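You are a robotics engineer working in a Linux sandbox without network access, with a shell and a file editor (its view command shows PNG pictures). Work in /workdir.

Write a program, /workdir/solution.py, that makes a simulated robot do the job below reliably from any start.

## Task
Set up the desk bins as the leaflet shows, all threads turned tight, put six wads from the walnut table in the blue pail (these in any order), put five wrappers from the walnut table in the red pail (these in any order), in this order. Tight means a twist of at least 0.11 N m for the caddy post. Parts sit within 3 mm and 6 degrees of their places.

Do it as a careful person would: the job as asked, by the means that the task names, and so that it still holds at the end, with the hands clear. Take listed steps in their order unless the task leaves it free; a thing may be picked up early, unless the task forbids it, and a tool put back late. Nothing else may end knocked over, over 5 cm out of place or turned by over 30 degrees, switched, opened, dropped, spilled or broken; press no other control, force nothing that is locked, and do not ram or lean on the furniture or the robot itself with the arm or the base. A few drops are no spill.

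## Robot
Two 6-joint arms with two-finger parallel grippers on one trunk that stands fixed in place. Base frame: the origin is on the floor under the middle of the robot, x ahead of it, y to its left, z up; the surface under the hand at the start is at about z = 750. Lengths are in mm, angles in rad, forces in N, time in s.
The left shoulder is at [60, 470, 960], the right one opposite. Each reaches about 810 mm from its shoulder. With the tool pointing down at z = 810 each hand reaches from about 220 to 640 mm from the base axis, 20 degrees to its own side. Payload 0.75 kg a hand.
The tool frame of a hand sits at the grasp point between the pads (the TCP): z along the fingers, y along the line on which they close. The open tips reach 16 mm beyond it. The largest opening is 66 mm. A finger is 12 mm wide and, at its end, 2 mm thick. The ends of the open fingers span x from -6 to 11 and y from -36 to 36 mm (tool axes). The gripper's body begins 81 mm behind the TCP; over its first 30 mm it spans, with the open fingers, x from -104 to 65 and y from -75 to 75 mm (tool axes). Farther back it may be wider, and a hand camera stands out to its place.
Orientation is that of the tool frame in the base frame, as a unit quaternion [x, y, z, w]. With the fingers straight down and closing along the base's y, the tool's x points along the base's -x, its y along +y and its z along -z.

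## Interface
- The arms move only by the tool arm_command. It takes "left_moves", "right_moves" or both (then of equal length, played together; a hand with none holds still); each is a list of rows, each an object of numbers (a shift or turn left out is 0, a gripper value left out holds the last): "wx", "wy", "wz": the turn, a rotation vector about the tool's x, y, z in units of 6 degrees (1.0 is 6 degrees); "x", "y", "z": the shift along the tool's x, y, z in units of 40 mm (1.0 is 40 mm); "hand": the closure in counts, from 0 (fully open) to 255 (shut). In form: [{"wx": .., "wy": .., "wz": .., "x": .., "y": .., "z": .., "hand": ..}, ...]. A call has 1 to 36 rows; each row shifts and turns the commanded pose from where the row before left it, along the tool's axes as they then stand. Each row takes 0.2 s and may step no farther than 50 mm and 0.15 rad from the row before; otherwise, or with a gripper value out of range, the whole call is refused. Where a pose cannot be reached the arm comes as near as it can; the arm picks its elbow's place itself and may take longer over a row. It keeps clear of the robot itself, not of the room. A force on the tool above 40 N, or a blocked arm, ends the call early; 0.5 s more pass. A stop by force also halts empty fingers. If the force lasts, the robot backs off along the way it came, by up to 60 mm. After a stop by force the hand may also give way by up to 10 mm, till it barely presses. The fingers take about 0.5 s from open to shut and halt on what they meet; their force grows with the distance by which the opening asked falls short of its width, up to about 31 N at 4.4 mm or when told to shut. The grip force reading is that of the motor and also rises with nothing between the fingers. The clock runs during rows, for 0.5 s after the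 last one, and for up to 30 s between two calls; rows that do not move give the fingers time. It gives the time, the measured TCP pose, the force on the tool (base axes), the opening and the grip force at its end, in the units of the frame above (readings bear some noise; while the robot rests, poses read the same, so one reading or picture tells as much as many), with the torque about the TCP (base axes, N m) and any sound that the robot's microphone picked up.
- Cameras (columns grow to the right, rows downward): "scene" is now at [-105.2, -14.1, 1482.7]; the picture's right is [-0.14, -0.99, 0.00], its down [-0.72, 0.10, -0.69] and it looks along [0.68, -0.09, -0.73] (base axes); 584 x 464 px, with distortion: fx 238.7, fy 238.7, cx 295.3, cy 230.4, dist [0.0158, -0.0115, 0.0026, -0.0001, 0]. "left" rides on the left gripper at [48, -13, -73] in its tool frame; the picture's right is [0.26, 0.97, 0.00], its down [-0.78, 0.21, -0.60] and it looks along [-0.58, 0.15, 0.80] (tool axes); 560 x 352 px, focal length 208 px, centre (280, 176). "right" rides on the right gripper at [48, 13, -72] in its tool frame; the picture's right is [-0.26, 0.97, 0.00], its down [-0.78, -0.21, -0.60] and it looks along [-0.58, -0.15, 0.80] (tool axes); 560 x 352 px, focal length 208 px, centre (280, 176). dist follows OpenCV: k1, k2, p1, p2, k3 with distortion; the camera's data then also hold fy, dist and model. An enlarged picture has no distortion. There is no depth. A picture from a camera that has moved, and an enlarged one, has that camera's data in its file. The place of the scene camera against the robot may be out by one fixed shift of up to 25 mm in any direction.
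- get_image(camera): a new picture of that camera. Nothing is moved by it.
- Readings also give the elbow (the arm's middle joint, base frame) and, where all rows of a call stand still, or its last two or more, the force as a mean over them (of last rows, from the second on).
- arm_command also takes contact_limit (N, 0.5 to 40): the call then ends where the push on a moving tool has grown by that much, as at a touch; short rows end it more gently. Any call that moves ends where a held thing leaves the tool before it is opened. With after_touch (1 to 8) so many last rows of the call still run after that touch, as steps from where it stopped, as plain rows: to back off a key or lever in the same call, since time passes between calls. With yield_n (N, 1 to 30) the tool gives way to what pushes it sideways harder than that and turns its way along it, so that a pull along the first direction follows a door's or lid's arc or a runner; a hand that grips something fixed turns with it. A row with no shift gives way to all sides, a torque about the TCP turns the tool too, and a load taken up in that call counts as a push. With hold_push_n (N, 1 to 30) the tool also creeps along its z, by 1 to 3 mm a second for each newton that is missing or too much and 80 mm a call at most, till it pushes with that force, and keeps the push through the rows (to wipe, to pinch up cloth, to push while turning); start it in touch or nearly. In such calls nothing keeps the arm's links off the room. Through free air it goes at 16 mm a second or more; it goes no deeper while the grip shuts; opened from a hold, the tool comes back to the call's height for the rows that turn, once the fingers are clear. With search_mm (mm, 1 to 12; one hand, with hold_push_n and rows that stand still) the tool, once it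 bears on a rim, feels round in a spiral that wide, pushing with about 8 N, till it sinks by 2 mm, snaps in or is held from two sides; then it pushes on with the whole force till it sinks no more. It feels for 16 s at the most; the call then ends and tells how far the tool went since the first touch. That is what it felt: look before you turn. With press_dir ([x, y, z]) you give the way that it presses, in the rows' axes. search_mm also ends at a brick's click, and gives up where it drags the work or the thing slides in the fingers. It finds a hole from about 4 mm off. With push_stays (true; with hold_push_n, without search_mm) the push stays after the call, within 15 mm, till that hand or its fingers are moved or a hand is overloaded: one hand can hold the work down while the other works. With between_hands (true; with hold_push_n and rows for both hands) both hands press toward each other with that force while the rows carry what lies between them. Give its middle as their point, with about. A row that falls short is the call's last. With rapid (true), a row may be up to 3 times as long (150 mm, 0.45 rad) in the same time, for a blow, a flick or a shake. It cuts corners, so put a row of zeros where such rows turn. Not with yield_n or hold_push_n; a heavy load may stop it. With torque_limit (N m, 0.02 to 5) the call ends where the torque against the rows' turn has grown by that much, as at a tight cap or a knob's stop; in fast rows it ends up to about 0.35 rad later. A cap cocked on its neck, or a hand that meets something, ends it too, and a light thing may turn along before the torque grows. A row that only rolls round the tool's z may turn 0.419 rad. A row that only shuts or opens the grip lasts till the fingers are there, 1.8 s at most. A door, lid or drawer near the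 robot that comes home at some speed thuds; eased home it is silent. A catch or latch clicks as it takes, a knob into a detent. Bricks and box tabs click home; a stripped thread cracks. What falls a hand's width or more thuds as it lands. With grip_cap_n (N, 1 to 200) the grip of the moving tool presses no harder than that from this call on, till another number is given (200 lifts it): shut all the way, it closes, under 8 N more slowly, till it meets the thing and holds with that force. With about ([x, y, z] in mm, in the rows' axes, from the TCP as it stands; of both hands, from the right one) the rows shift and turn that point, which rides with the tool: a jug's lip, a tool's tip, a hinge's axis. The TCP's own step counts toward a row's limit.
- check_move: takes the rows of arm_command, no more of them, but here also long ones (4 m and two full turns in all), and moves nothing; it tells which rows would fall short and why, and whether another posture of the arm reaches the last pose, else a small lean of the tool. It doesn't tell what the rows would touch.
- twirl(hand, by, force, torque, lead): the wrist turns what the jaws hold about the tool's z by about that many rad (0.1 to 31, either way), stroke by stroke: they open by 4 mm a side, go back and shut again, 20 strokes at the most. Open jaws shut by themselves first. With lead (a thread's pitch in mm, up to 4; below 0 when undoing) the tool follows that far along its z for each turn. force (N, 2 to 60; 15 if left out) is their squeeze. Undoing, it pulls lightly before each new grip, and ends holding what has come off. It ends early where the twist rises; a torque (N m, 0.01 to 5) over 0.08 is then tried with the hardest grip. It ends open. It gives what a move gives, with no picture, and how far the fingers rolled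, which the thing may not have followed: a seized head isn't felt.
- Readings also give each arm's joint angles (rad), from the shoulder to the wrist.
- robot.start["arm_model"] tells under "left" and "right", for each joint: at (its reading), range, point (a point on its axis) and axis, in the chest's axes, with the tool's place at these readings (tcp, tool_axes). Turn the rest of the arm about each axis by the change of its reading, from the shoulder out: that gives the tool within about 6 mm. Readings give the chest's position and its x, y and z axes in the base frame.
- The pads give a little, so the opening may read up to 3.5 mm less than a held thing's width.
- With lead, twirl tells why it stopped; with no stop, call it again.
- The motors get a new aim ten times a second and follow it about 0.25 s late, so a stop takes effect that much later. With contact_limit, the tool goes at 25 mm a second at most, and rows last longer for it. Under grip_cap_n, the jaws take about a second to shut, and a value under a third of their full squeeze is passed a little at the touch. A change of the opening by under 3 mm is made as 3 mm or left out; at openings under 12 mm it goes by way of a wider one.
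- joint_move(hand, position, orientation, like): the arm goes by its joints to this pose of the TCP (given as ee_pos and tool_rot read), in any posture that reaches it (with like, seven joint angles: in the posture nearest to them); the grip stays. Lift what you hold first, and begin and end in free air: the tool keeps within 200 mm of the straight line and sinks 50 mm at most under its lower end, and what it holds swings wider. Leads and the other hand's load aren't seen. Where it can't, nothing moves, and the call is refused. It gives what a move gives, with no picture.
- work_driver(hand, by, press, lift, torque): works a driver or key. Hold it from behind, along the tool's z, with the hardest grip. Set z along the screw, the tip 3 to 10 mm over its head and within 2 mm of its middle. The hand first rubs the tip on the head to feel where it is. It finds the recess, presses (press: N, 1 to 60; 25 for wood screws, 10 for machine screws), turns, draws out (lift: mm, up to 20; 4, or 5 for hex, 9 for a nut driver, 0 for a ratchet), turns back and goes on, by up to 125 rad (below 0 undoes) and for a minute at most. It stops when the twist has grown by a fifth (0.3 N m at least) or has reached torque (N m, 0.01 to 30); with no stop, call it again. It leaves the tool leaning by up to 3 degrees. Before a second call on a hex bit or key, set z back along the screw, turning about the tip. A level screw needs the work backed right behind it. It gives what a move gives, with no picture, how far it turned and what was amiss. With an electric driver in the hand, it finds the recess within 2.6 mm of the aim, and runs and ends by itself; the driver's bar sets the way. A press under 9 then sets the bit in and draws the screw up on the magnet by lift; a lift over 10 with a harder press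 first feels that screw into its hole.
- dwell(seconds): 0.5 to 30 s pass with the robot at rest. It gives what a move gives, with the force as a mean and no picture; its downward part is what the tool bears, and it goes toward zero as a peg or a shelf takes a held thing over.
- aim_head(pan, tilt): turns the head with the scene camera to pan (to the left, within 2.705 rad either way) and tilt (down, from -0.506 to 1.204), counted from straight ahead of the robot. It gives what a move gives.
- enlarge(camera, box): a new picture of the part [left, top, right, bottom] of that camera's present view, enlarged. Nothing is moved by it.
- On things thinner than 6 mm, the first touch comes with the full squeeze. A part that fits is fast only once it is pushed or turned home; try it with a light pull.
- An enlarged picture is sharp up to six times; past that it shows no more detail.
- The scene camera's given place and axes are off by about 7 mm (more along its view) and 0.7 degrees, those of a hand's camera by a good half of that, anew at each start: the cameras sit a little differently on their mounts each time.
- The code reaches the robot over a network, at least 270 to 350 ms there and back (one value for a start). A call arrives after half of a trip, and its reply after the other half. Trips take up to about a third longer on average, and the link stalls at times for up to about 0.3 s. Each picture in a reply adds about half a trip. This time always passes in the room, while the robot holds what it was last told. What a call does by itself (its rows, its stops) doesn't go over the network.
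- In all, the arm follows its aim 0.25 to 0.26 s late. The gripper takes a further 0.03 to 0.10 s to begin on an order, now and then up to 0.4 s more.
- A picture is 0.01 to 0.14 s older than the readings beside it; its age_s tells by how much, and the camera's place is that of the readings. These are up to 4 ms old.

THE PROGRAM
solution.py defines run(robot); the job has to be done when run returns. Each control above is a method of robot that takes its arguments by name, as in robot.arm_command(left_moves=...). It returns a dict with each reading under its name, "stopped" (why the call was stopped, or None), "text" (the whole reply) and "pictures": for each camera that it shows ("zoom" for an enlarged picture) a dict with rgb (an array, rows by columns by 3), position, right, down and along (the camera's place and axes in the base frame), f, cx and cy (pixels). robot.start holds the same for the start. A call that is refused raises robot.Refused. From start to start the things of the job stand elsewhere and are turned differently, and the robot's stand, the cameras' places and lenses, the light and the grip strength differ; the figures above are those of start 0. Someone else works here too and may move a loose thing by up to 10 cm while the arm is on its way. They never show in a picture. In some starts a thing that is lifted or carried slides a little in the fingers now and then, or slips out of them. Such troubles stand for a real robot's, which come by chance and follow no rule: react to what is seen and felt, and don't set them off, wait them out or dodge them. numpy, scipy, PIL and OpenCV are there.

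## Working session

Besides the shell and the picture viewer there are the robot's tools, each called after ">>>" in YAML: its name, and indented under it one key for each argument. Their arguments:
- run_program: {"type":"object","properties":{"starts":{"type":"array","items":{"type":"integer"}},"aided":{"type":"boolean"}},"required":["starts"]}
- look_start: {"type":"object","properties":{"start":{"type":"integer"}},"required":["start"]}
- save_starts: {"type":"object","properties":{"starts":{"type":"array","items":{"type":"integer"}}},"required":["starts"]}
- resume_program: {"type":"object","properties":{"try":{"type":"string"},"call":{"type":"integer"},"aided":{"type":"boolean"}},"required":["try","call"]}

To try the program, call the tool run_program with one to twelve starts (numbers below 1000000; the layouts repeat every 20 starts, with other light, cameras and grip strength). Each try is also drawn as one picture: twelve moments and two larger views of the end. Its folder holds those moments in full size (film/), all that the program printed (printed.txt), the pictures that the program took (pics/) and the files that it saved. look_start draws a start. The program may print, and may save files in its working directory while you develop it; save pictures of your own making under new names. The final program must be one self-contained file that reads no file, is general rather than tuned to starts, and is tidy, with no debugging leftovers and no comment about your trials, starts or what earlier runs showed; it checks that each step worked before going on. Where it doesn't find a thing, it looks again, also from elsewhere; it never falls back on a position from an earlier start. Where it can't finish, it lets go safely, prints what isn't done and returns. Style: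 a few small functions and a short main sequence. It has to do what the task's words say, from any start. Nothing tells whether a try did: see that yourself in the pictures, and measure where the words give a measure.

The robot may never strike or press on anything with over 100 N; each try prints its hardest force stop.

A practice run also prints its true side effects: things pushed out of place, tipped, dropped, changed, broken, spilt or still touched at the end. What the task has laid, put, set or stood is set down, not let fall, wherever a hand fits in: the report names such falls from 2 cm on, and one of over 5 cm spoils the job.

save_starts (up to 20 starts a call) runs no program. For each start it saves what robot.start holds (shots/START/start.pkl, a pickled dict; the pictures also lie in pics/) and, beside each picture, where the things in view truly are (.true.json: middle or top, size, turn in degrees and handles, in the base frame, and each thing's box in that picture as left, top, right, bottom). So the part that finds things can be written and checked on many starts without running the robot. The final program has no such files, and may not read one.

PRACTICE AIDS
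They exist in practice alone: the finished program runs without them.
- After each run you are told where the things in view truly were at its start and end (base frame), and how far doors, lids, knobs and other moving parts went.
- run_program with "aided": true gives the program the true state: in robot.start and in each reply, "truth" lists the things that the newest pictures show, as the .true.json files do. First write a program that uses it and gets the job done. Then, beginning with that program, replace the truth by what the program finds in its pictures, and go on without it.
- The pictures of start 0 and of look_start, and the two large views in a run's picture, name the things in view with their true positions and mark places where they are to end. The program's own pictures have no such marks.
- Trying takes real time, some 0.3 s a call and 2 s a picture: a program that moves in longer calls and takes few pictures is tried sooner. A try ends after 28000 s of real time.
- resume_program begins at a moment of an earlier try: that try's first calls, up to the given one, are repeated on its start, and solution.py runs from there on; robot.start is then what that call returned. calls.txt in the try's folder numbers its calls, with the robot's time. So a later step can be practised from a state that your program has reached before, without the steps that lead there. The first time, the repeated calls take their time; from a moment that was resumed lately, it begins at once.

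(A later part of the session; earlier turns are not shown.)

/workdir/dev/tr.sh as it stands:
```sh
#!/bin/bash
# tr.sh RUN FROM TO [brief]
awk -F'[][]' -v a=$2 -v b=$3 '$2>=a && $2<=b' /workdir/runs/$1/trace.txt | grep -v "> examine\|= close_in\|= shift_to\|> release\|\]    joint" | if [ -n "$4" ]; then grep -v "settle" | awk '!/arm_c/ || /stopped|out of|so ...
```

```bash
cd /workdir; W=200 dev/tr.sh 082_start137 390 530; cat /tmp/rg2.py
```

```text
[390] fit red pail <[356. -77.7 758. ] y-90.3 t0.0> d [ 1. -0.8 0. 0. 0. -0. ] share 0.98 TRUE [354, -82, 818] y-90 t0
[390] = sight_owl red pail -> True 0.0s
[390] checkpoint turn the owls to the front 390
[390] STEP lay the yellow ring on
[390] > pick_for yellow ring . left a(12, 4, 4)
[390] > close_in left yellow ring . <[-49.9 28.8 20.1] y60.0 t10.0>
[391] arm_c l n=1 p=[ 279.4 519.7 1077.4] F=[-0.6 -0.4 -0.7] w=65.9 T=-0.01 t=681.5
[392] arm_c l n=16 p=[509.8 690. 837.6] F=[-4.3 -3.5 0.6] w=65.9 T=-0.02 t=685.6
[393] fit yellow ring <[547. 661.3 750. ] y0.0 t0.0> d [-1.6 -1.1 0. 0. -0. 0. ] share 0.66 TRUE [553, 655, 758] y162 t0
[393] = examine left yellow ring -> True 0.0s
[394] arm_c l n=1 p=[510.7 690.4 837.6] F=[-5.1 -2.9 -0.1] w=33.9 T=-0.01 t=687.5
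[395] arm_c l n=4 p=[505.2 687.2 795.8] F=[0.4 0.5 0.9] w=33.9 T=-0.05 t=689.1
[395] settle [-1.3 0.9 -1. 0.4 0. 0.3] -> [-1.3 0.9 -1. 0.4 0. 0.3] 0
[395] trim [0.0, 0.0] obs [0.76, -0.24]
[396] arm_c l n=4 {'contact_limit': 10} p=[504.1 683.4 768.7] F=[0.2 0.8 5.2] w=33.5 T=-0.04 t=691.1
[397] arm_c l n=1 {'grip_cap_n': 200} p=[504.3 682.1 768.7] F=[1.5 1.4 5.5] w=9.0 T=0.04 t=692.4
[398] arm_c l n=6 p=[503.8 682. 779.5] F=[ 1.2 1. -3.3] w=9.0 T=0.02 t=694.5
[398] > hook_in left <[355.1 82.4 866. ] y-60.3 t0.0> 12 (0,-6)
[398] > put_in left <[355.1 82.4 874.8] y-60.0 t8.0> 12
[399] arm_c l n=29 p=[360.1 155.8 909.2] F=[-0.3 -0.1 1.8] w=9.0 T=-0.05 t=701.3
[401] fit yellow ring <[356.9 95.3 899.6] y-60.1 t7.4> d [ 0.5 0.3 -0.4 0.3 -0.5 0. ] share 0.51 TRUE [358, 93, 912] y103 t11
[401] fit yellow ring <[358.5 96.4 905.3] y-59.8 t10.7> d [ 1.8 0.4 6.1 -3. -0.2 0. ] share 1.00 TRUE [358, 93, 912] y103 t11
[401] fit yellow ring <[358.5 96.4 905.4] y-61.7 t10.7> d [ 5.7 0.3 5.4 -3.2 -12.3 -0. ] share 1.00 TRUE [358, 93, 912] y103 t11
[401] fit yellow ring <[358.5 96.4 905.3] y-57.9 t10.7> d [-2.3 0.4 6. -3.1 12. 0. ] share 0.99 TRUE [358, 93, 912] y103 t11
[401] fit yellow ring <[356.7 95.8 904.9] y-63.6 t11.3> d [ 8. -0.5 3.2 -4.1 -22.9 0. ] share 0.69 TRUE [358, 93, 912] y103 t11
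[401] fit yellow ring <[358.5 96.4 905.3] y-55.8 t10.7> d [-6.5 0.3 5. -3.7 25.2 0. ] share 0.99 TRUE [358, 93, 912] y103 t11
[403] fit caddy <[340.7 2.5 750. ] y-90.3 t0.0> d [-0. 0.1 0. 0. 0. -0. ] share 0.62 TRUE [340, -3, 765] y-91 t0
[405] fit blue pail <[355.4 81.1 758. ] y-90.3 t0.0> d [ 0.4 -1.3 0. 0. 0. -0. ] share 0.76 TRUE [354, 76, 818] y-91 t0
[406] arm_c l n=2 p=[357.5 141.2 897. ] F=[-2.7 3.6 -1.2] w=9.0 T=0.03 t=706.2
[407] arm_c l n=11 p=[358. 141.5 898.6] F=[-1.4 1.5 -1.6] w=8.6 T=0.02 t=709.3
[407] settle [-0.2 -0.1 -2. 0.1 0.1 -0.4] -> [ 0.3 0.3 -0.4 0. 0.1 -0.1] 1
[407] trim [-0.09, 0.09] obs [0.06, 0.37]
[408] arm_c l n=5 p=[359. 141.2 893. ] F=[-0.4 2.5 15.2] w=8.6 T=0.0 t=711.2
[409] arm_c l n=2 p=[359.2 140.9 892.8] F=[ 0.1 2.2 17.9] w=8.6 T=-0.01 t=712.5
[411] fit yellow ring <[357.7 81.9 888.3] y-59.7 t9.5> d [ 0.3 1.2 1.2 -1. 0.1 0. ] share 0.98 TRUE [357, 79, 895] y103 t10
[411] is_down yellow ring False 15.3<10.5 [ 2.3 0.9 13.6 -1.5 -0.5 0.2] w 8.6
[412] arm_c l n=4 p=[358.1 141.7 897.2] F=[-2.7 3. -0.1] w=8.6 T=0.02 t=715.4
[413] arm_c l n=4 p=[357.5 153.2 907.1] F=[ 4.4 -4.3 -1.9] w=8.6 T=0.03 t=717.0
[415] fit yellow ring <[355.6 94.5 901.5] y-59.8 t8.3> d [ 0.5 1.1 0.4 -0.4 -0.1 0. ] share 0.99 TRUE [355, 91, 908] y103 t8
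[417] fit caddy <[340.7 2.4 750. ] y-90.3 t0.0> d [ 0.1 -0.1 -0. 0. 0. -0. ] share 0.63 TRUE [340, -3, 765] y-91 t0
[419] fit blue pail <[356. 80.3 758. ] y-90.3 t0.0> d [ 0.9 -2. 0. 0. 0. -0. ] share 0.75 TRUE [355, 75, 818] y-91 t0
[420] arm_c l n=2 p=[357.9 138.5 898.2] F=[-4.3 3.2 -0.5] w=8.6 T=0.01 t=721.7
[421] arm_c l n=11 p=[357.2 139.1 896.4] F=[ 2.3 -2.2 0.3] w=8.6 T=0.01 t=724.8
[422] arm_c l n=11 p=[356.8 139.8 898.5] F=[ 2.3 -2.4 -0.3] w=8.6 T=0.02 t=727.9
[422] settle [ 0.7 -1.7 -0.6 0.1 -0.1 -0. ] -> [-0.4 -0.4 -0.3 -0.1 -0.1 -0.1] 2
[422] trim [-0.3, 0.05] obs [-0.31, -0.21]
[423] arm_c l n=5 p=[357. 140.3 893.7] F=[-3.1 2.3 10.3] w=8.6 T=-0.02 t=729.8
[424] arm_c l n=3 p=[357.3 140.5 893.3] F=[-1.4 2.9 13.1] w=8.6 T=0.05 t=731.3
[426] fit yellow ring <[355.9 81.7 888.6] y-59.7 t9.5> d [ 0.6 1.1 0.9 -1.1 0. -0. ] share 0.99 TRUE [355, 78, 896] y103 t10
[426] is_down yellow ring False 15.5<10.5 [ 1.1 1.4 13.8 -1.5 -0.3 0.3] w 8.6
[427] arm_c l n=3 p=[358. 142.1 899.5] F=[-2.3 2.9 -0.8] w=8.6 T=0.01 t=733.9
[428] arm_c l n=4 p=[357.2 153. 908.6] F=[ 4.4 -4.2 -1.9] w=8.6 T=0.05 t=735.5
[430] fit yellow ring <[355.3 94.6 902.6] y-59.8 t8.1> d [ 0.6 1.5 0.2 -0.4 0.1 -0. ] share 0.99 TRUE [355, 91, 910] y103 t8
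[432] fit caddy <[340.8 2.3 750. ] y-90.4 t0.0> d [ 0.1 -0.1 -0. 0. 0. -0.1] share 0.66 TRUE [340, -3, 765] y-91 t0
[434] fit blue pail <[356.6 79.6 758. ] y-90.4 t0.0> d [ 1.3 -2.6 0. 0. 0. -0. ] share 0.72 TRUE [356, 75, 818] y-91 t0
[435] arm_c l n=2 p=[361.9 139.1 900.5] F=[-2.6 3.4 -0.7] w=8.6 T=-0.03 t=740.3
[436] arm_c l n=11 p=[360.8 139.5 898.7] F=[ 0.3 -1.2 -0.4] w=8.6 T=-0.01 t=743.3
[436] settle [ 1.3 -0.2 1.8 -0.1 -0.1 -0.2] -> [ 0.2 0.2 0. -0. 0. 0.4] 1
[436] trim [-0.27, 0.0] obs [-0.23, -0.07]
[437] arm_c l n=5 p=[361.2 140. 893.5] F=[-3.2 4.2 11.7] w=8.6 T=0.04 t=745.2
[438] arm_c l n=3 p=[361.4 140.1 893.4] F=[-1.3 2.8 17. ] w=8.6 T=0.0 t=746.7
[440] fit yellow ring <[359.1 81.3 888.9] y-60.0 t9.5> d [ 0.3 0.9 1.1 -1.2 -0.1 0. ] share 0.98 TRUE [358, 78, 896] y103 t10
[440] is_down yellow ring False 15.9<10.5 [ 1.2 1.7 14.1 -1.5 -0.5 0. ] w 8.6
[441] arm_c l n=4 p=[361.4 140.9 899.3] F=[-2.9 2.5 -0.4] w=8.6 T=0.02 t=749.4
[442] arm_c l n=4 p=[361.1 151.4 908.8] F=[ 3.9 -4.5 -1. ] w=8.6 T=-0.01 t=751.1
[442] ! put_in the yellow ring does not go into its place
[442] ! hook_in the yellow ring does not go into its place
[442] ## trouble mount yellow ring . : the yellow ring does not go into its place
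[442] checkpoint trouble 442
[442] > recover
[443] arm_c l n=1 p=[360.9 151.6 908.8] F=[ 3.6 -4.6 -0.2] w=8.6 T=0.07 t=752.1
[444] arm_c l n=26 p=[ 278.7 518.3 1081.8] F=[ 2.4 -0.5 2.6] w=6.6 T=0.0 t=758.3
[448] fit caddy <[340.9 2.2 750. ] y-90.4 t0.0> d [ 0.1 -0.1 0. 0. 0. -0. ] share 0.69 TRUE [340, -3, 765] y-91 t0
[448] > put_aside left
[452] fit caddy <[341.1 2.1 750. ] y-90.4 t0.0> d [ 0.2 -0.1 0. 0. 0. -0. ] share 0.69 TRUE [340, -3, 765] y-91 t0
[452] > set_down left <[478. 605. 750.] y90.0 t0.0>
[453] arm_c l n=13 p=[454.6 546.6 790.8] F=[-2.2 -1.6 0.1] w=6.6 T=-0.01 t=768.2
[455] fit yellow ring <[481.5 605.1 780.8] y89.6 t0.2> d [2.1 0.6 4.1 0.2 0. 0. ] share 0.24 TRUE [484, 597, 806] y-107 t22
[455] fit yellow ring <[480.2 605.6 798.2] y91.3 t21.1> d [ 1. 0.1 22.3 18. -11.1 -0. ] share 0.63 TRUE [484, 597, 806] y-107 t22
[455] fit yellow ring <[480.4 605.5 798.1] y90.5 t21.0> d [-0.4 1. 22.1 23.9 -0.8 -0. ] share 0.64 TRUE [484, 597, 806] y-107 t22
[455] fit yellow ring <[480.3 605.5 798.1] y92.0 t21.0> d [ 2.7 -0.9 21.9 11.5 -21.7 0. ] share 0.63 TRUE [484, 597, 806] y-107 t22
[455] fit yellow ring <[481.1 605.7 798. ] y89.7 t21.5> d [-1.3 2. 21.4 30.7 9.5 -0. ] share 0.67 TRUE [484, 597, 806] y-107 t22
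[455] fit yellow ring <[479.9 605.7 798.6] y93.0 t21.4> d [ 3.8 -1.7 21.7 5.5 -32.8 0. ] share 0.61 TRUE [484, 597, 806] y-107 t22
[455] ! set_down the yellow ring is not seen in the hand
[455] ! put_aside the yellow ring is not seen in the hand
[455] ## trouble in recover: the yellow ring is not seen in the hand
[455] ! recover the yellow ring is not seen in the hand
[455] > recover
[456] arm_c l n=1 p=[455.3 546.8 790.5] F=[-1.4 -0.4 -0.2] w=6.6 T=-0.04 t=770.6
[457] arm_c l n=13 p=[ 280.7 520.1 1079.6] F=[ 1.3 0.8 -1.7] w=6.6 T=-0.03 t=774.1
[461] fit caddy <[341.1 2.1 750. ] y-90.4 t0.0> d [ 0. -0. 0. 0. 0. 0.] share 0.70 TRUE [340, -3, 765] y-91 t0
[461] > put_aside left
[465] fit caddy <[340.8 2.2 750. ] y-90.3 t0.0> d [-0.3 0.1 0. 0. 0. 0. ] share 0.68 TRUE [340, -3, 765] y-91 t0
[465] > set_down left <[436. 668. 750.] y90.0 t0.0>
[466] arm_c l n=13 p=[415. 609.2 795. ] F=[0.9 0. 1.3] w=6.6 T=-0.05 t=784.3
[468] fit yellow ring <[440.9 668.3 786.2] y89.6 t1.0> d [ 2.2 0.6 4.6 0.2 -0. -0. ] share 0.25 TRUE [444, 661, 810] y-107 t22
[468] fit yellow ring <[439.2 668.4 803.6] y91.5 t22.3> d [ 0.5 0.1 22.7 18.5 -10.9 -0. ] share 0.72 TRUE [444, 661, 810] y-107 t22
[468] fit yellow ring <[439.3 668.4 803.5] y90.5 t22.0> d [-1. 1. 22.4 24.5 -0.3 -0. ] share 0.70 TRUE [444, 661, 810] y-107 t22
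[468] fit yellow ring <[439.2 668.4 803.5] y92.4 t22.0> d [ 2.1 -0.9 22.3 12. -21.3 -0. ] share 0.66 TRUE [444, 661, 810] y-107 t22
[468] fit yellow ring <[440.1 668.5 803.2] y89.6 t22.3> d [-1.8 2. 21.6 31. 9.9 -0. ] share 0.71 TRUE [444, 661, 810] y-107 t22
[468] fit yellow ring <[439.2 668.4 803.5] y93.5 t22.0> d [ 3.6 -1.9 21.6 5.4 -32.7 0. ] share 0.68 TRUE [444, 661, 810] y-107 t22
[469] arm_c l n=4 p=[411.1 611.9 777.7] F=[-3.9 -3. 0.9] w=6.6 T=-0.05 t=787.3
[470] arm_c l n=3 {'contact_limit': 8} p=[411.4 612. 769.1] F=[-1.8 -1.6 2.3] w=6.6 T=0.08 t=789.2 stopped in row 3 (left hand): the force on the tool changed by as much as was asked
[470] weigh [-0.27, 0.0] -> [-0.37, 0.14]
[471] arm_c l n=1 p=[411.4 612. 769.1] F=[0. 0.8 0.4] w=6.6 T=0.07 t=790.3
[472] arm_c l n=1 p=[408.5 605.4 774.7] F=[-9.7 -5. 16.1] w=32.0 T=0.11 t=791.5
[473] arm_c l n=4 p=[414. 628.5 812.6] F=[ 0.9 0.2 -2.7] w=34.3 T=0.05 t=793.1
[473] > pick_for yellow ring . left a(12, 4, 4)
[473] > close_in left yellow ring . <[-49.9 28.8 19. ] y-120.0 t0.0>
[474] arm_c l n=1 p=[415.3 629.3 815. ] F=[-0.3 -1.1 -1.2] w=65.9 T=0.06 t=794.6
[475] arm_c l n=23 p=[412.7 612.6 834.4] F=[ 3.6 1.8 -1.7] w=65.9 T=0.01 t=800.1
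[476] fit yellow ring <[434.1 668.4 755.1] y90.1 t0.2> d [-1.2 -1. -0. 0. 0. 0. ] share 0.51 TRUE [441, 664, 758] y-107 t0
[476] fit yellow ring <[434.1 668.7 751.9] y90.1 t0.2> d [-1.2 -0.6 -3.2 -0. 0. -0. ] share 0.90 TRUE [441, 664, 758] y-107 t0
[476] fit yellow ring <[434.1 668.7 751.9] y90.1 t0.2> d [-0.6 -0.1 -3.2 -0. 0. -0. ] share 0.90 TRUE [441, 664, 758] y-107 t0
[476] = examine left yellow ring -> True 0.1s
[477] arm_c l n=1 p=[412. 612.6 834. ] F=[ 1.7 1.2 -3.1] w=33.9 T=0.0 t=801.9
[478] arm_c l n=4 p=[410.8 611.7 796.2] F=[1.7 0.4 2.4] w=33.9 T=-0.01 t=803.6
[478] settle [-0.7 -0.4 -1.6 -0.2 0.5 -0.4] -> [-0.7 -0.4 -1.6 -0.2 0.5 -0.4] 0
[478] trim [-0.37, 0.14] obs [-0.28, 0.44]
[479] arm_c l n=4 {'contact_limit': 10} p=[411.2 611.2 768.7] F=[0.2 0.2 2.2] w=33.9 T=0.02 t=805.6
[480] arm_c l n=1 {'grip_cap_n': 200} p=[411.1 611. 768.5] F=[0.1 0.1 1.9] w=8.2 T=-0.04 t=807.0
[481] arm_c l n=5 p=[413. 611.9 783.6] F=[ 2. 2.1 -3.4] w=8.2 T=0.0 t=808.8
[481] > hook_in left <[355.3 82.1 866. ] y-30.3 t0.0> 12 (0,-6)
[481] > put_in left <[355.3 82.1 874.8] y-30.1 t8.0> 12
[482] arm_c l n=26 p=[326.4 150.3 909.6] F=[0. 0. 1.2] w=8.2 T=0.01 t=815.0
[484] fit yellow ring <[348.6 97.1 905. ] y-30.3 t8.5> d [-4. -0.2 3.1 -0.8 -0. 0. ] share 0.89 TRUE [349, 94, 911] y130 t10
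[486] fit caddy <[340.6 2.1 750. ] y-90.2 t0.0> d [-0.2 -0.1 0. 0. 0. 0.1] share 0.72 TRUE [340, -3, 765] y-91 t0
[488] fit blue pail <[356.6 79.5 758. ] y-90.2 t0.0> d [ 1.6 -2.6 -0. 0. 0. 0. ] share 0.89 TRUE [356, 75, 818] y-91 t0
[489] arm_c l n=2 p=[331.6 134.3 896.7] F=[-1.8 2.9 -0.3] w=8.2 T=0.02 t=819.6
[490] arm_c l n=11 p=[331.9 133.6 897.2] F=[-0.3 0.5 0.2] w=8.2 T=0.0 t=822.6
[491] arm_c l n=11 p=[333.6 131. 896.3] F=[-0.6 0.5 -0.7] w=8.2 T=0.03 t=825.7
[492] arm_c l n=11 p=[334.8 132.3 896.5] F=[-1.1 2.4 -1.4] w=8.2 T=-0.01 t=828.8
[492] settle [-3.1 3.1 -0.1 0. 0.1 -0.4] -> [ 0.2 1.2 -0.4 0.1 0. 0.1] 3
[492] trim [0.13, -0.7] obs [0.32, -0.44]
[493] arm_c l n=5 p=[336. 131.4 894. ] F=[-5.3 9.5 20.5] w=8.2 T=-0.07 t=830.7
[494] arm_c l n=4 p=[336.3 131.5 893.8] F=[-6. 8.5 23.3] w=8.2 T=-0.02 t=832.4
[496] fit yellow ring <[358.7 78.4 891. ] y-30.3 t8.8> d [-0.4 0.3 0.6 -0.4 0.4 -0. ] share 0.88 TRUE [359, 75, 896] y129 t10
[496] is_down yellow ring False 17.2<10.5 [ 1. 0.5 16.2 -0.9 0. -0.5] w 8.2
[497] arm_c l n=4 p=[335.7 130.4 896.4] F=[-2.1 3.5 0.1] w=8.2 T=0.0 t=835.2
[498] arm_c l n=4 p=[335.2 141.1 905.7] F=[ 3.5 -5.1 -1.2] w=8.2 T=-0.04 t=836.8
[500] fit yellow ring <[357.3 88.9 903.5] y-30.1 t8.1> d [-0.4 1.2 1.4 -0.3 -0. -0. ] share 0.91 TRUE [358, 85, 908] y130 t9
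[502] fit caddy <[340.9 1.8 750. ] y-90.3 t0.0> d [ 0.2 -0.4 0. 0. 0. -0.1] share 0.66 TRUE [340, -3, 765] y-91 t0
[504] fit blue pail <[356.3 79.5 758. ] y-90.3 t0.0> d [ 0.9 -2.2 -0. 0. 0. -0. ] share 0.61 TRUE [356, 75, 818] y-92 t0
[505] arm_c l n=2 p=[333.4 131.4 895.1] F=[-1.9 2.2 -0.9] w=8.2 T=-0.01 t=841.5
[505] settle [ 0.3 -0.7 0.2 -0.1 -0. 0.1] -> [ 0.3 -0.7 0.2 -0.1 -0. 0.1] 0
[505] trim [0.13, -0.7] obs [0.92, -0.71]
[506] arm_c l n=5 p=[334.6 130.7 893.9] F=[-6.1 6.5 22.6] w=8.2 T=0.02 t=843.4
[507] arm_c l n=4 p=[334.8 130.8 893.8] F=[-6. 6.2 25.9] w=8.2 T=0.0 t=845.1
[509] fit yellow ring <[357.8 78. 891. ] y-30.0 t9.2> d [ 0.5 0.4 -2. -0.4 0.7 -0. ] share 0.87 TRUE [358, 74, 896] y130 t10
[509] is_down yellow ring False 17.6<10.5 [ 2.3 -0.9 16.2 -1.3 -0.2 -0. ] w 8.2
[510] arm_c l n=5 p=[334.2 131.2 898. ] F=[-1.2 1.9 -0.7] w=8.2 T=0.04 t=848.1
[511] arm_c l n=4 p=[332.3 142.3 905.5] F=[ 2.8 -4.2 -0.8] w=8.2 T=-0.01 t=849.7
[513] fit yellow ring <[354. 89.8 903.6] y-30.0 t8.3> d [-0.7 0.9 2. -0.4 0.1 -0. ] share 0.90 TRUE [355, 86, 908] y130 t9
[515] fit caddy <[341.2 1.5 750. ] y-90.3 t0.0> d [ 0.4 -0.3 0. 0. 0. -0. ] share 0.72 TRUE [340, -3, 765] y-91 t0
[517] fit blue pail <[357. 79.6 758. ] y-90.3 t0.0> d [ 1.3 -1.8 -0. 0. 0. -0. ] share 0.88 TRUE [357, 75, 818] y-92 t0
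[518] arm_c l n=2 p=[335.3 133.3 894.4] F=[-1.9 2.8 0.9] w=8.2 T=0.04 t=854.4
[518] settle [-0.7 -0.6 -0.6 -0.1 0.2 0.2] -> [-0.7 -0.6 -0.6 -0.1 0.2 0.2] 0
[518] trim [0.13, -0.7] obs [0.7, -0.87]
[519] arm_c l n=5 p=[336. 132.7 883.4] F=[0.3 0.4 2.1] w=7.8 T=-0.02 t=856.3
[520] arm_c l n=2 p=[335.7 133.3 882.3] F=[ 1. -2.1 -1.2] w=7.8 T=-0.03 t=857.5
[522] fit yellow ring <[357.9 82.1 882.7] y-30.5 t7.9> d [ 0.5 2.5 2.8 -0.3 0.4 -0. ] share 0.67 TRUE [358, 77, 887] y130 t13
[522] fit yellow ring <[356.8 79.8 881.5] y-29.7 t13.0> d [-0.4 -0.6 1.9 -6.1 3.7 0. ] share 0.94 TRUE [358, 77, 887] y130 t13
[522] fit yellow ring <[356.8 79.8 881.5] y-28.1 t13.0> d [ -2.4 -1.6 2.5 -12. 14.4 0. ] share 0.94 TRUE [358, 77, 887] y130 t13
[522] fit yellow ring <[356.8 79.8 881.5] y-31.4 t13.0> d [ 1.5 0.3 0.9 -0.4 -7. 0. ] share 0.94 TRUE [358, 77, 887] y130 t13
[522] fit yellow ring <[356.8 79.8 881.5] y-26.3 t12.9> d [ -4.6 -2.7 2.6 -18.8 25.6 0. ] share 0.93 TRUE [358, 77, 887] y130 t13
[522] fit yellow ring <[356.8 79.8 881.5] y-33.3 t13.0> d [ 3.3 1.1 -0.7 5.4 -18.8 0. ] share 0.95 TRUE [358, 77, 887] y130 t13
[522] is_down yellow ring False 14.6<10.5 [-1.3 -0.6 6.7 -6. 3.9 -0.5] w 7.8
[523] arm_c l n=4 p=[337.4 131.8 897.6] F=[-2.1 2.8 0. ] w=7.8 T=-0.01 t=860.6
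[524] arm_c l n=4 p=[336.7 143.9 907. ] F=[ 2.6 -3.3 -1.4] w=7.8 T=-0.03 t=862.2
[524] ! put_in the yellow ring does not go into its place
[524] ! hook_in the yellow ring does not go into its place
[524] ## trouble mount yellow ring . : the yellow ring does not go into its place
[524] checkpoint trouble 524
[524] > recover
[525] arm_c l n=1 p=[336.7 144.1 907. ] F=[ 3.4 -4.2 -1.3] w=7.8 T=-0.03 t=863.3
[526] arm_c l n=18 p=[ 282.2 521.5 1081. ] F=[2.9 1.3 1.2] w=7.8 T=0.0 t=867.8
[530] fit caddy <[341.5 1.6 750. ] y-90.4 t0.0> d [ 0.2 0.2 0. 0. 0. -0.1] share 0.70 TRUE [340, -3, 765] y-91 t0
[530] > put_aside left
import re,glob,os,numpy as np
np.set_printoptions(precision=1,suppress=True,linewidth=200)
num=r'\s*([-\d.]+)\s+([-\d.]+)\s+([-\d.]+)\s*'
R=[]
for d in sorted(sum((glob.glob(f'runs/{k}_start*') for k in ('071','072','079','081','082')),[])):
    T={}
    for l in open(d+'/trace.txt'):
        m=re.search(r'fit ([a-z ]+) <\['+num+r'\].*share ([\d.]+) TRUE \[(-?\d+), (-?\d+), (-?\d+)\] y(-?\d+)',l)
        if m: T[m[1]]=np.array([float(m[k]) for k in (6,7,9)])
        m=re.search(r'\[(\d+)\]\s+is_down ([a-z ]+) (True|False) ([-\d.]+)<([\d.]+) \[\s*([-\d.]+)\s+([-\d.]+)',l)
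        if m and m[2] in T and float(m[5])!=9:
            n=m[2];c=T['caddy'];a=np.radians(c[2]);f=lambda x,y:c[:2]+[x*np.cos(a)-y*np.sin(a),x*np.sin(a)+y*np.cos(a)]
            ref={'knob':f(0,14),'yellow ring':T.get('blue pail',c)[:2],'green ring':T.get('red pail',c)[:2],'blue pail':f(-80,14),'red pail':f(80,14)}.get(n)
            if ref is not None: R.append((os.path.basename(d),int(m[1]),n,m[3]=='True',np.array([float(m[6]),float(m[7])]),T[n][:2]-ref))
for n in ('knob','blue pail','red pail','yellow ring','green ring'):
    S=[r for r in R if r[2]==n];G=[r for r in S if r[3]];B=[r for r in S if not r[3]]
    print(n,len(G),len(B),'good meas',np.mean([r[4] for r in G],0),np.std([r[4] for r in G],0),'true',np.mean([r[5] for r in G],0))
    for r in B[:14] if 'ring' not in n else B: print('   ',r[0][9:],r[1],'meas',r[4],'true',r[5],end='')
    print()
```

```bash
cd /workdir; cat src/20_shapes*; cat dev/off.py; cat dev/build.py
```

```text
# ---------------------------------------------------------------- the parts of the kit

@dataclass(eq=False)
class Piece:
    """A convex piece of one colour, given by its corners.

    A flat piece with a window shows within that window, where no later piece hides it.
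    The colour 'lit' stands for a grey top that is lighter than the wall below its edge;
    a 'cover' hides what is behind it, but its own outline is not relied on.
    """
    colour: str
    corners: np.ndarray
    window: np.ndarray = None
    hole: bool = False

    def moved(self, pose):
        return replace(self, corners=apply(pose, self.corners), window=None if self.window is None else apply(pose, self.window))

    def above(self, level):
        return np.maximum(self.corners, [-np.inf, -np.inf, level])


@dataclass(eq=False)
class Part:
    """Its frame lies in the middle of its foot, with z up and -y to its front.

    Tubes (x, y, middle radius, half thickness, bottom, top) are the room that a hand has to leave it.
    The lowest mm of it, up to sunk, may be hidden by what it stands in.
    """
    name: str
    pieces: list
    tubes: list
    radius: float
    height: float
    sunk: float = 0.0
    yaws: tuple = (0.0,)

    @property
    def colour(self):
        return self.pieces[0].colour

    @property
    def corners(self):
        return np.vstack([piece.corners for piece in self.pieces])

    @property
    def round(self):
        return all(x == y == 0 for x, y, *_ in self.tubes)


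WELL_X, WELL_Y, WELL_TOP, SLOT_Y, SLOT_TOP, PLATE = 80.0, 14.0, 30.0, -60.5, 21.7, 8.0


def in_any_colour(part):
    return replace(part, pieces=[replace(piece, colour='any') if piece.window is None else piece for piece in part.pieces])


def with_lit_top(corners):
    return [Piece('grey', corners), Piece('lit', corners[corners[:, 2] == corners[:, 2].max()], window=corners)]


def caddy_pieces():
    pieces = with_lit_top(np.vstack([lathe((14.8, 0), (14.8, PLATE), x=x, y=y) for x in (-135, 135) for y in (-58.8, 58.8)]))
    for x in (-WELL_X, WELL_X):
        pieces += with_lit_top(block((x - 40, x + 40), (SLOT_Y - 7.5, SLOT_Y + 7.5), (PLATE, SLOT_TOP)))
    for colour, x in (('blue', -WELL_X), ('red', WELL_X)):
        pieces += with_lit_top(lathe((56.8, PLATE), (56.8, WELL_TOP), x=x, y=WELL_Y))
        pieces.append(Piece(colour, circle(30, PLATE + 0.4, x, WELL_Y), window=circle(51, WELL_TOP, x, WELL_Y)))
    return pieces


def caddy_tubes():
    tubes = [(x, y, 0, 42, 0, PLATE) for x in (-112, -56, 0, 56, 112) for y in (-36, 36)] + [(0, WELL_Y, 0, 5, 0, 30)]
    for x in (-WELL_X, WELL_X):
        tubes += [(x, WELL_Y, 54.5, 2.5, 0, 30)] + [(x + along, SLOT_Y, 0, 8, 0, 22) for along in (-33, -16, 0, 16, 33)]
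    return tubes


def pail(colour):
    tubes = [(0, 0, 50.5, 2, 0, 45), (0, 0, 53.5, 2, 45, 85), (0, 0, 56.2, 1.8, 85, 120)]
    return Part(f'{colour} pail', [Piece(colour, lathe((46, 0), (49, 2.7), (58, 120)))], tubes, 58, 120)


def ring(colour):
    pieces = [Piece(colour, lathe((62.8, 0), (62.8, 10.3), (61, 15.5))),
              Piece(colour, circle(52.4, 15), window=circle(58, 0), hole=True)]
    return Part(f'{colour} ring', pieces, [(0, 0, 57.7, 5.3, 0, 16)], 63, 16)


def sign(colour):
    return Part(f'{colour} sign', [Piece(colour, block((-34.8, 34.8), (-2, 2), (0, 41.8)))],
                [(x, 0, 0, 2, 0, 42) for x in np.linspace(-33, 33, 9)], 35, 42, 22, tuple(np.arange(-180, 0, 10) * DEG))


def scrap(name):
    """A piece of litter; its x is its long way."""
    length, width, height = (45, 36, 26) if name == 'wad' else (66, 40, 20)
    tubes = [(x * (length - width) / 2, 0, 0, width / 2, 0, height) for x in (-1, 1)]
    corners = block((-length / 2, length / 2), (-width / 2, width / 2), (0, height))
    return Part(name, [Piece('any', corners)], tubes, length / 2 + 3, height)


CADDY = Part('caddy', caddy_pieces(), caddy_tubes(), 165, 30, PLATE - 0.5)
POST = Part('post', [Piece('grey', lathe((10.9, 0), (10.9, 139))), Piece('grey', lathe((6, 139), (6, 151)))],
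            [(0, 0, 0, 11.5, 0, 152)], 12, 152, 50)
KNOB = Part('knob', [Piece('orange', lathe((20, 18), (20, 27), (19, 29.3), (14, 32), (4, 34))),
                     Piece('orange', lathe((14, 0), (14, 18)))], [(0, 0, 0, 14, 0, 18), (0, 0, 0, 20, 18, 34)], 20, 34)
BLUE_PAIL, RED_PAIL = pail('blue'), pail('red')
YELLOW_RING, GREEN_RING = RINGS = ring('yellow'), ring('green')
RING_OF = {BLUE_PAIL: YELLOW_RING, RED_PAIL: GREEN_RING}
BLUE_SIGN, RED_SIGN = SIGNS = sign('blue'), sign('red')
RACK = Part('rack', [Piece('any', block((-52, 52), (-52, 58), (0, 29)))],
            [(x, y, 0, 30, 0, 29) for x in (-24, 24) for y in (-24, 28)], 75, 29)
RACK_FLOOR = 8.0
OWL = ((-5, 52, 13, 11, 1), (-13.3, 74.5, 9, 9.5, 1), (0.8, 74.5, 9, 9.5, 1),  # belly and eyes: degrees from the pail's front,
       (-13, 75, 4, 4.5, 0.4), (0.2, 75, 4, 4.5, 0.4))  # height, half width, half height, paleness
SEATS = {POST: slide(0, WELL_Y, 16), KNOB: slide(0, WELL_Y, 156),
         BLUE_PAIL: slide(-WELL_X, WELL_Y, PLATE), RED_PAIL: slide(WELL_X, WELL_Y, PLATE),
         YELLOW_RING: slide(-WELL_X, WELL_Y, 116), GREEN_RING: slide(WELL_X, WELL_Y, 116),
         BLUE_SIGN: slide(-WELL_X, SLOT_Y, PLATE), RED_SIGN: slide(WELL_X, SLOT_Y, PLATE)}


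def hidden_foot(part):
    """How much of a part's foot may be hidden when it is in its seat."""
    return max(WELL_TOP - SEATS[part][2, 3], 0)


def assembly(mounted):
    """The caddy and the parts on it as one shape; those that have play in their seats only cover it."""
    pieces = [Piece(piece.colour if part in (POST, KNOB) else 'cover', apply(SEATS[part], piece.corners))
              for part in SEATS if part in mounted for piece in part.pieces if not piece.hole]
    return replace(CADDY, pieces=CADDY.pieces + pieces)


exec(open('/workdir/dev/mksight.py').read().split("if __name__")[0])
np.set_printoptions(precision=2)
def state(run,n): return Up(open(f'runs/{run}/state{n}.pkl','rb')).load()
def refit_inputs(run,n,P=None):
    V,guess,a,k=pickle.load(open(f'runs/{run}/fit{n:04d}.pkl','rb'));P=P or pics(run);views=[]
    for pose,f,c,h in V:
        j=max((q for q in P if q<=n and abs(P[q]['f']-f)<1e-6 and abs(P[q]['cx']-.5-c[0])<1e-6));v=View(P[j],pose);v.hidden=cv2.imdecode(h,0);views.append(v)
    return views,guess,a,k
def bench_at(run,n):
    d=state(run,n);b=Bench.__new__(Bench);arms=[]
    for x in d.pop('arms'):
        a=Arm.__new__(Arm);vars(a).update(x);arms.append(a)
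    vars(b).update(d);b.left,b.right=b.arms=tuple(arms);return b
def hand_view(arm,pic,opening=66):
    arm.opening=opening;arm.angles=joint_angles(inverse(arm.shoulder)@camera_pose(pic)@inverse(arm.given_mount))
    return arm.hide(View(pic,arm.pose@nudged(arm.mount,arm.error[11:])))
def overview_at(run,n,b,P=None):
    P=P or pics(run);return View(stitch([P[n],P[n+1],P[n+2]]),b.wide['pose'])
#!/usr/bin/env python3
# build.py [experiment.py [RUN:STATE[:FIRST[:LAST]] ...]]
import sys,glob,base64,zlib,re
s=''.join(open(f).read() for f in sorted(glob.glob('/workdir/src/*.py')))
if len(sys.argv)>1:
    R=[]
    for a in sys.argv[2:]:
        run,n,first,last=(a.split(':')+['0','99'][len(a.split(':'))-2:])
        t=[float(l.split()[1]) for l in open(f'/workdir/runs/{run}/calls.txt') if l.split()[0]==n][0]
        R.append((t,int(n),int(first),int(last),base64.b64encode(zlib.compress(open(f'/workdir/runs/{run}/state{n}.pkl','rb').read())).decode()))
    s+=open('/workdir/dev/tail.py').read()+f'RESUMES={R!r}\n'+open(sys.argv[1]).read()
open('/workdir/solution.py','w').write(s.rstrip()+'\n');compile(s,'s','exec')
```

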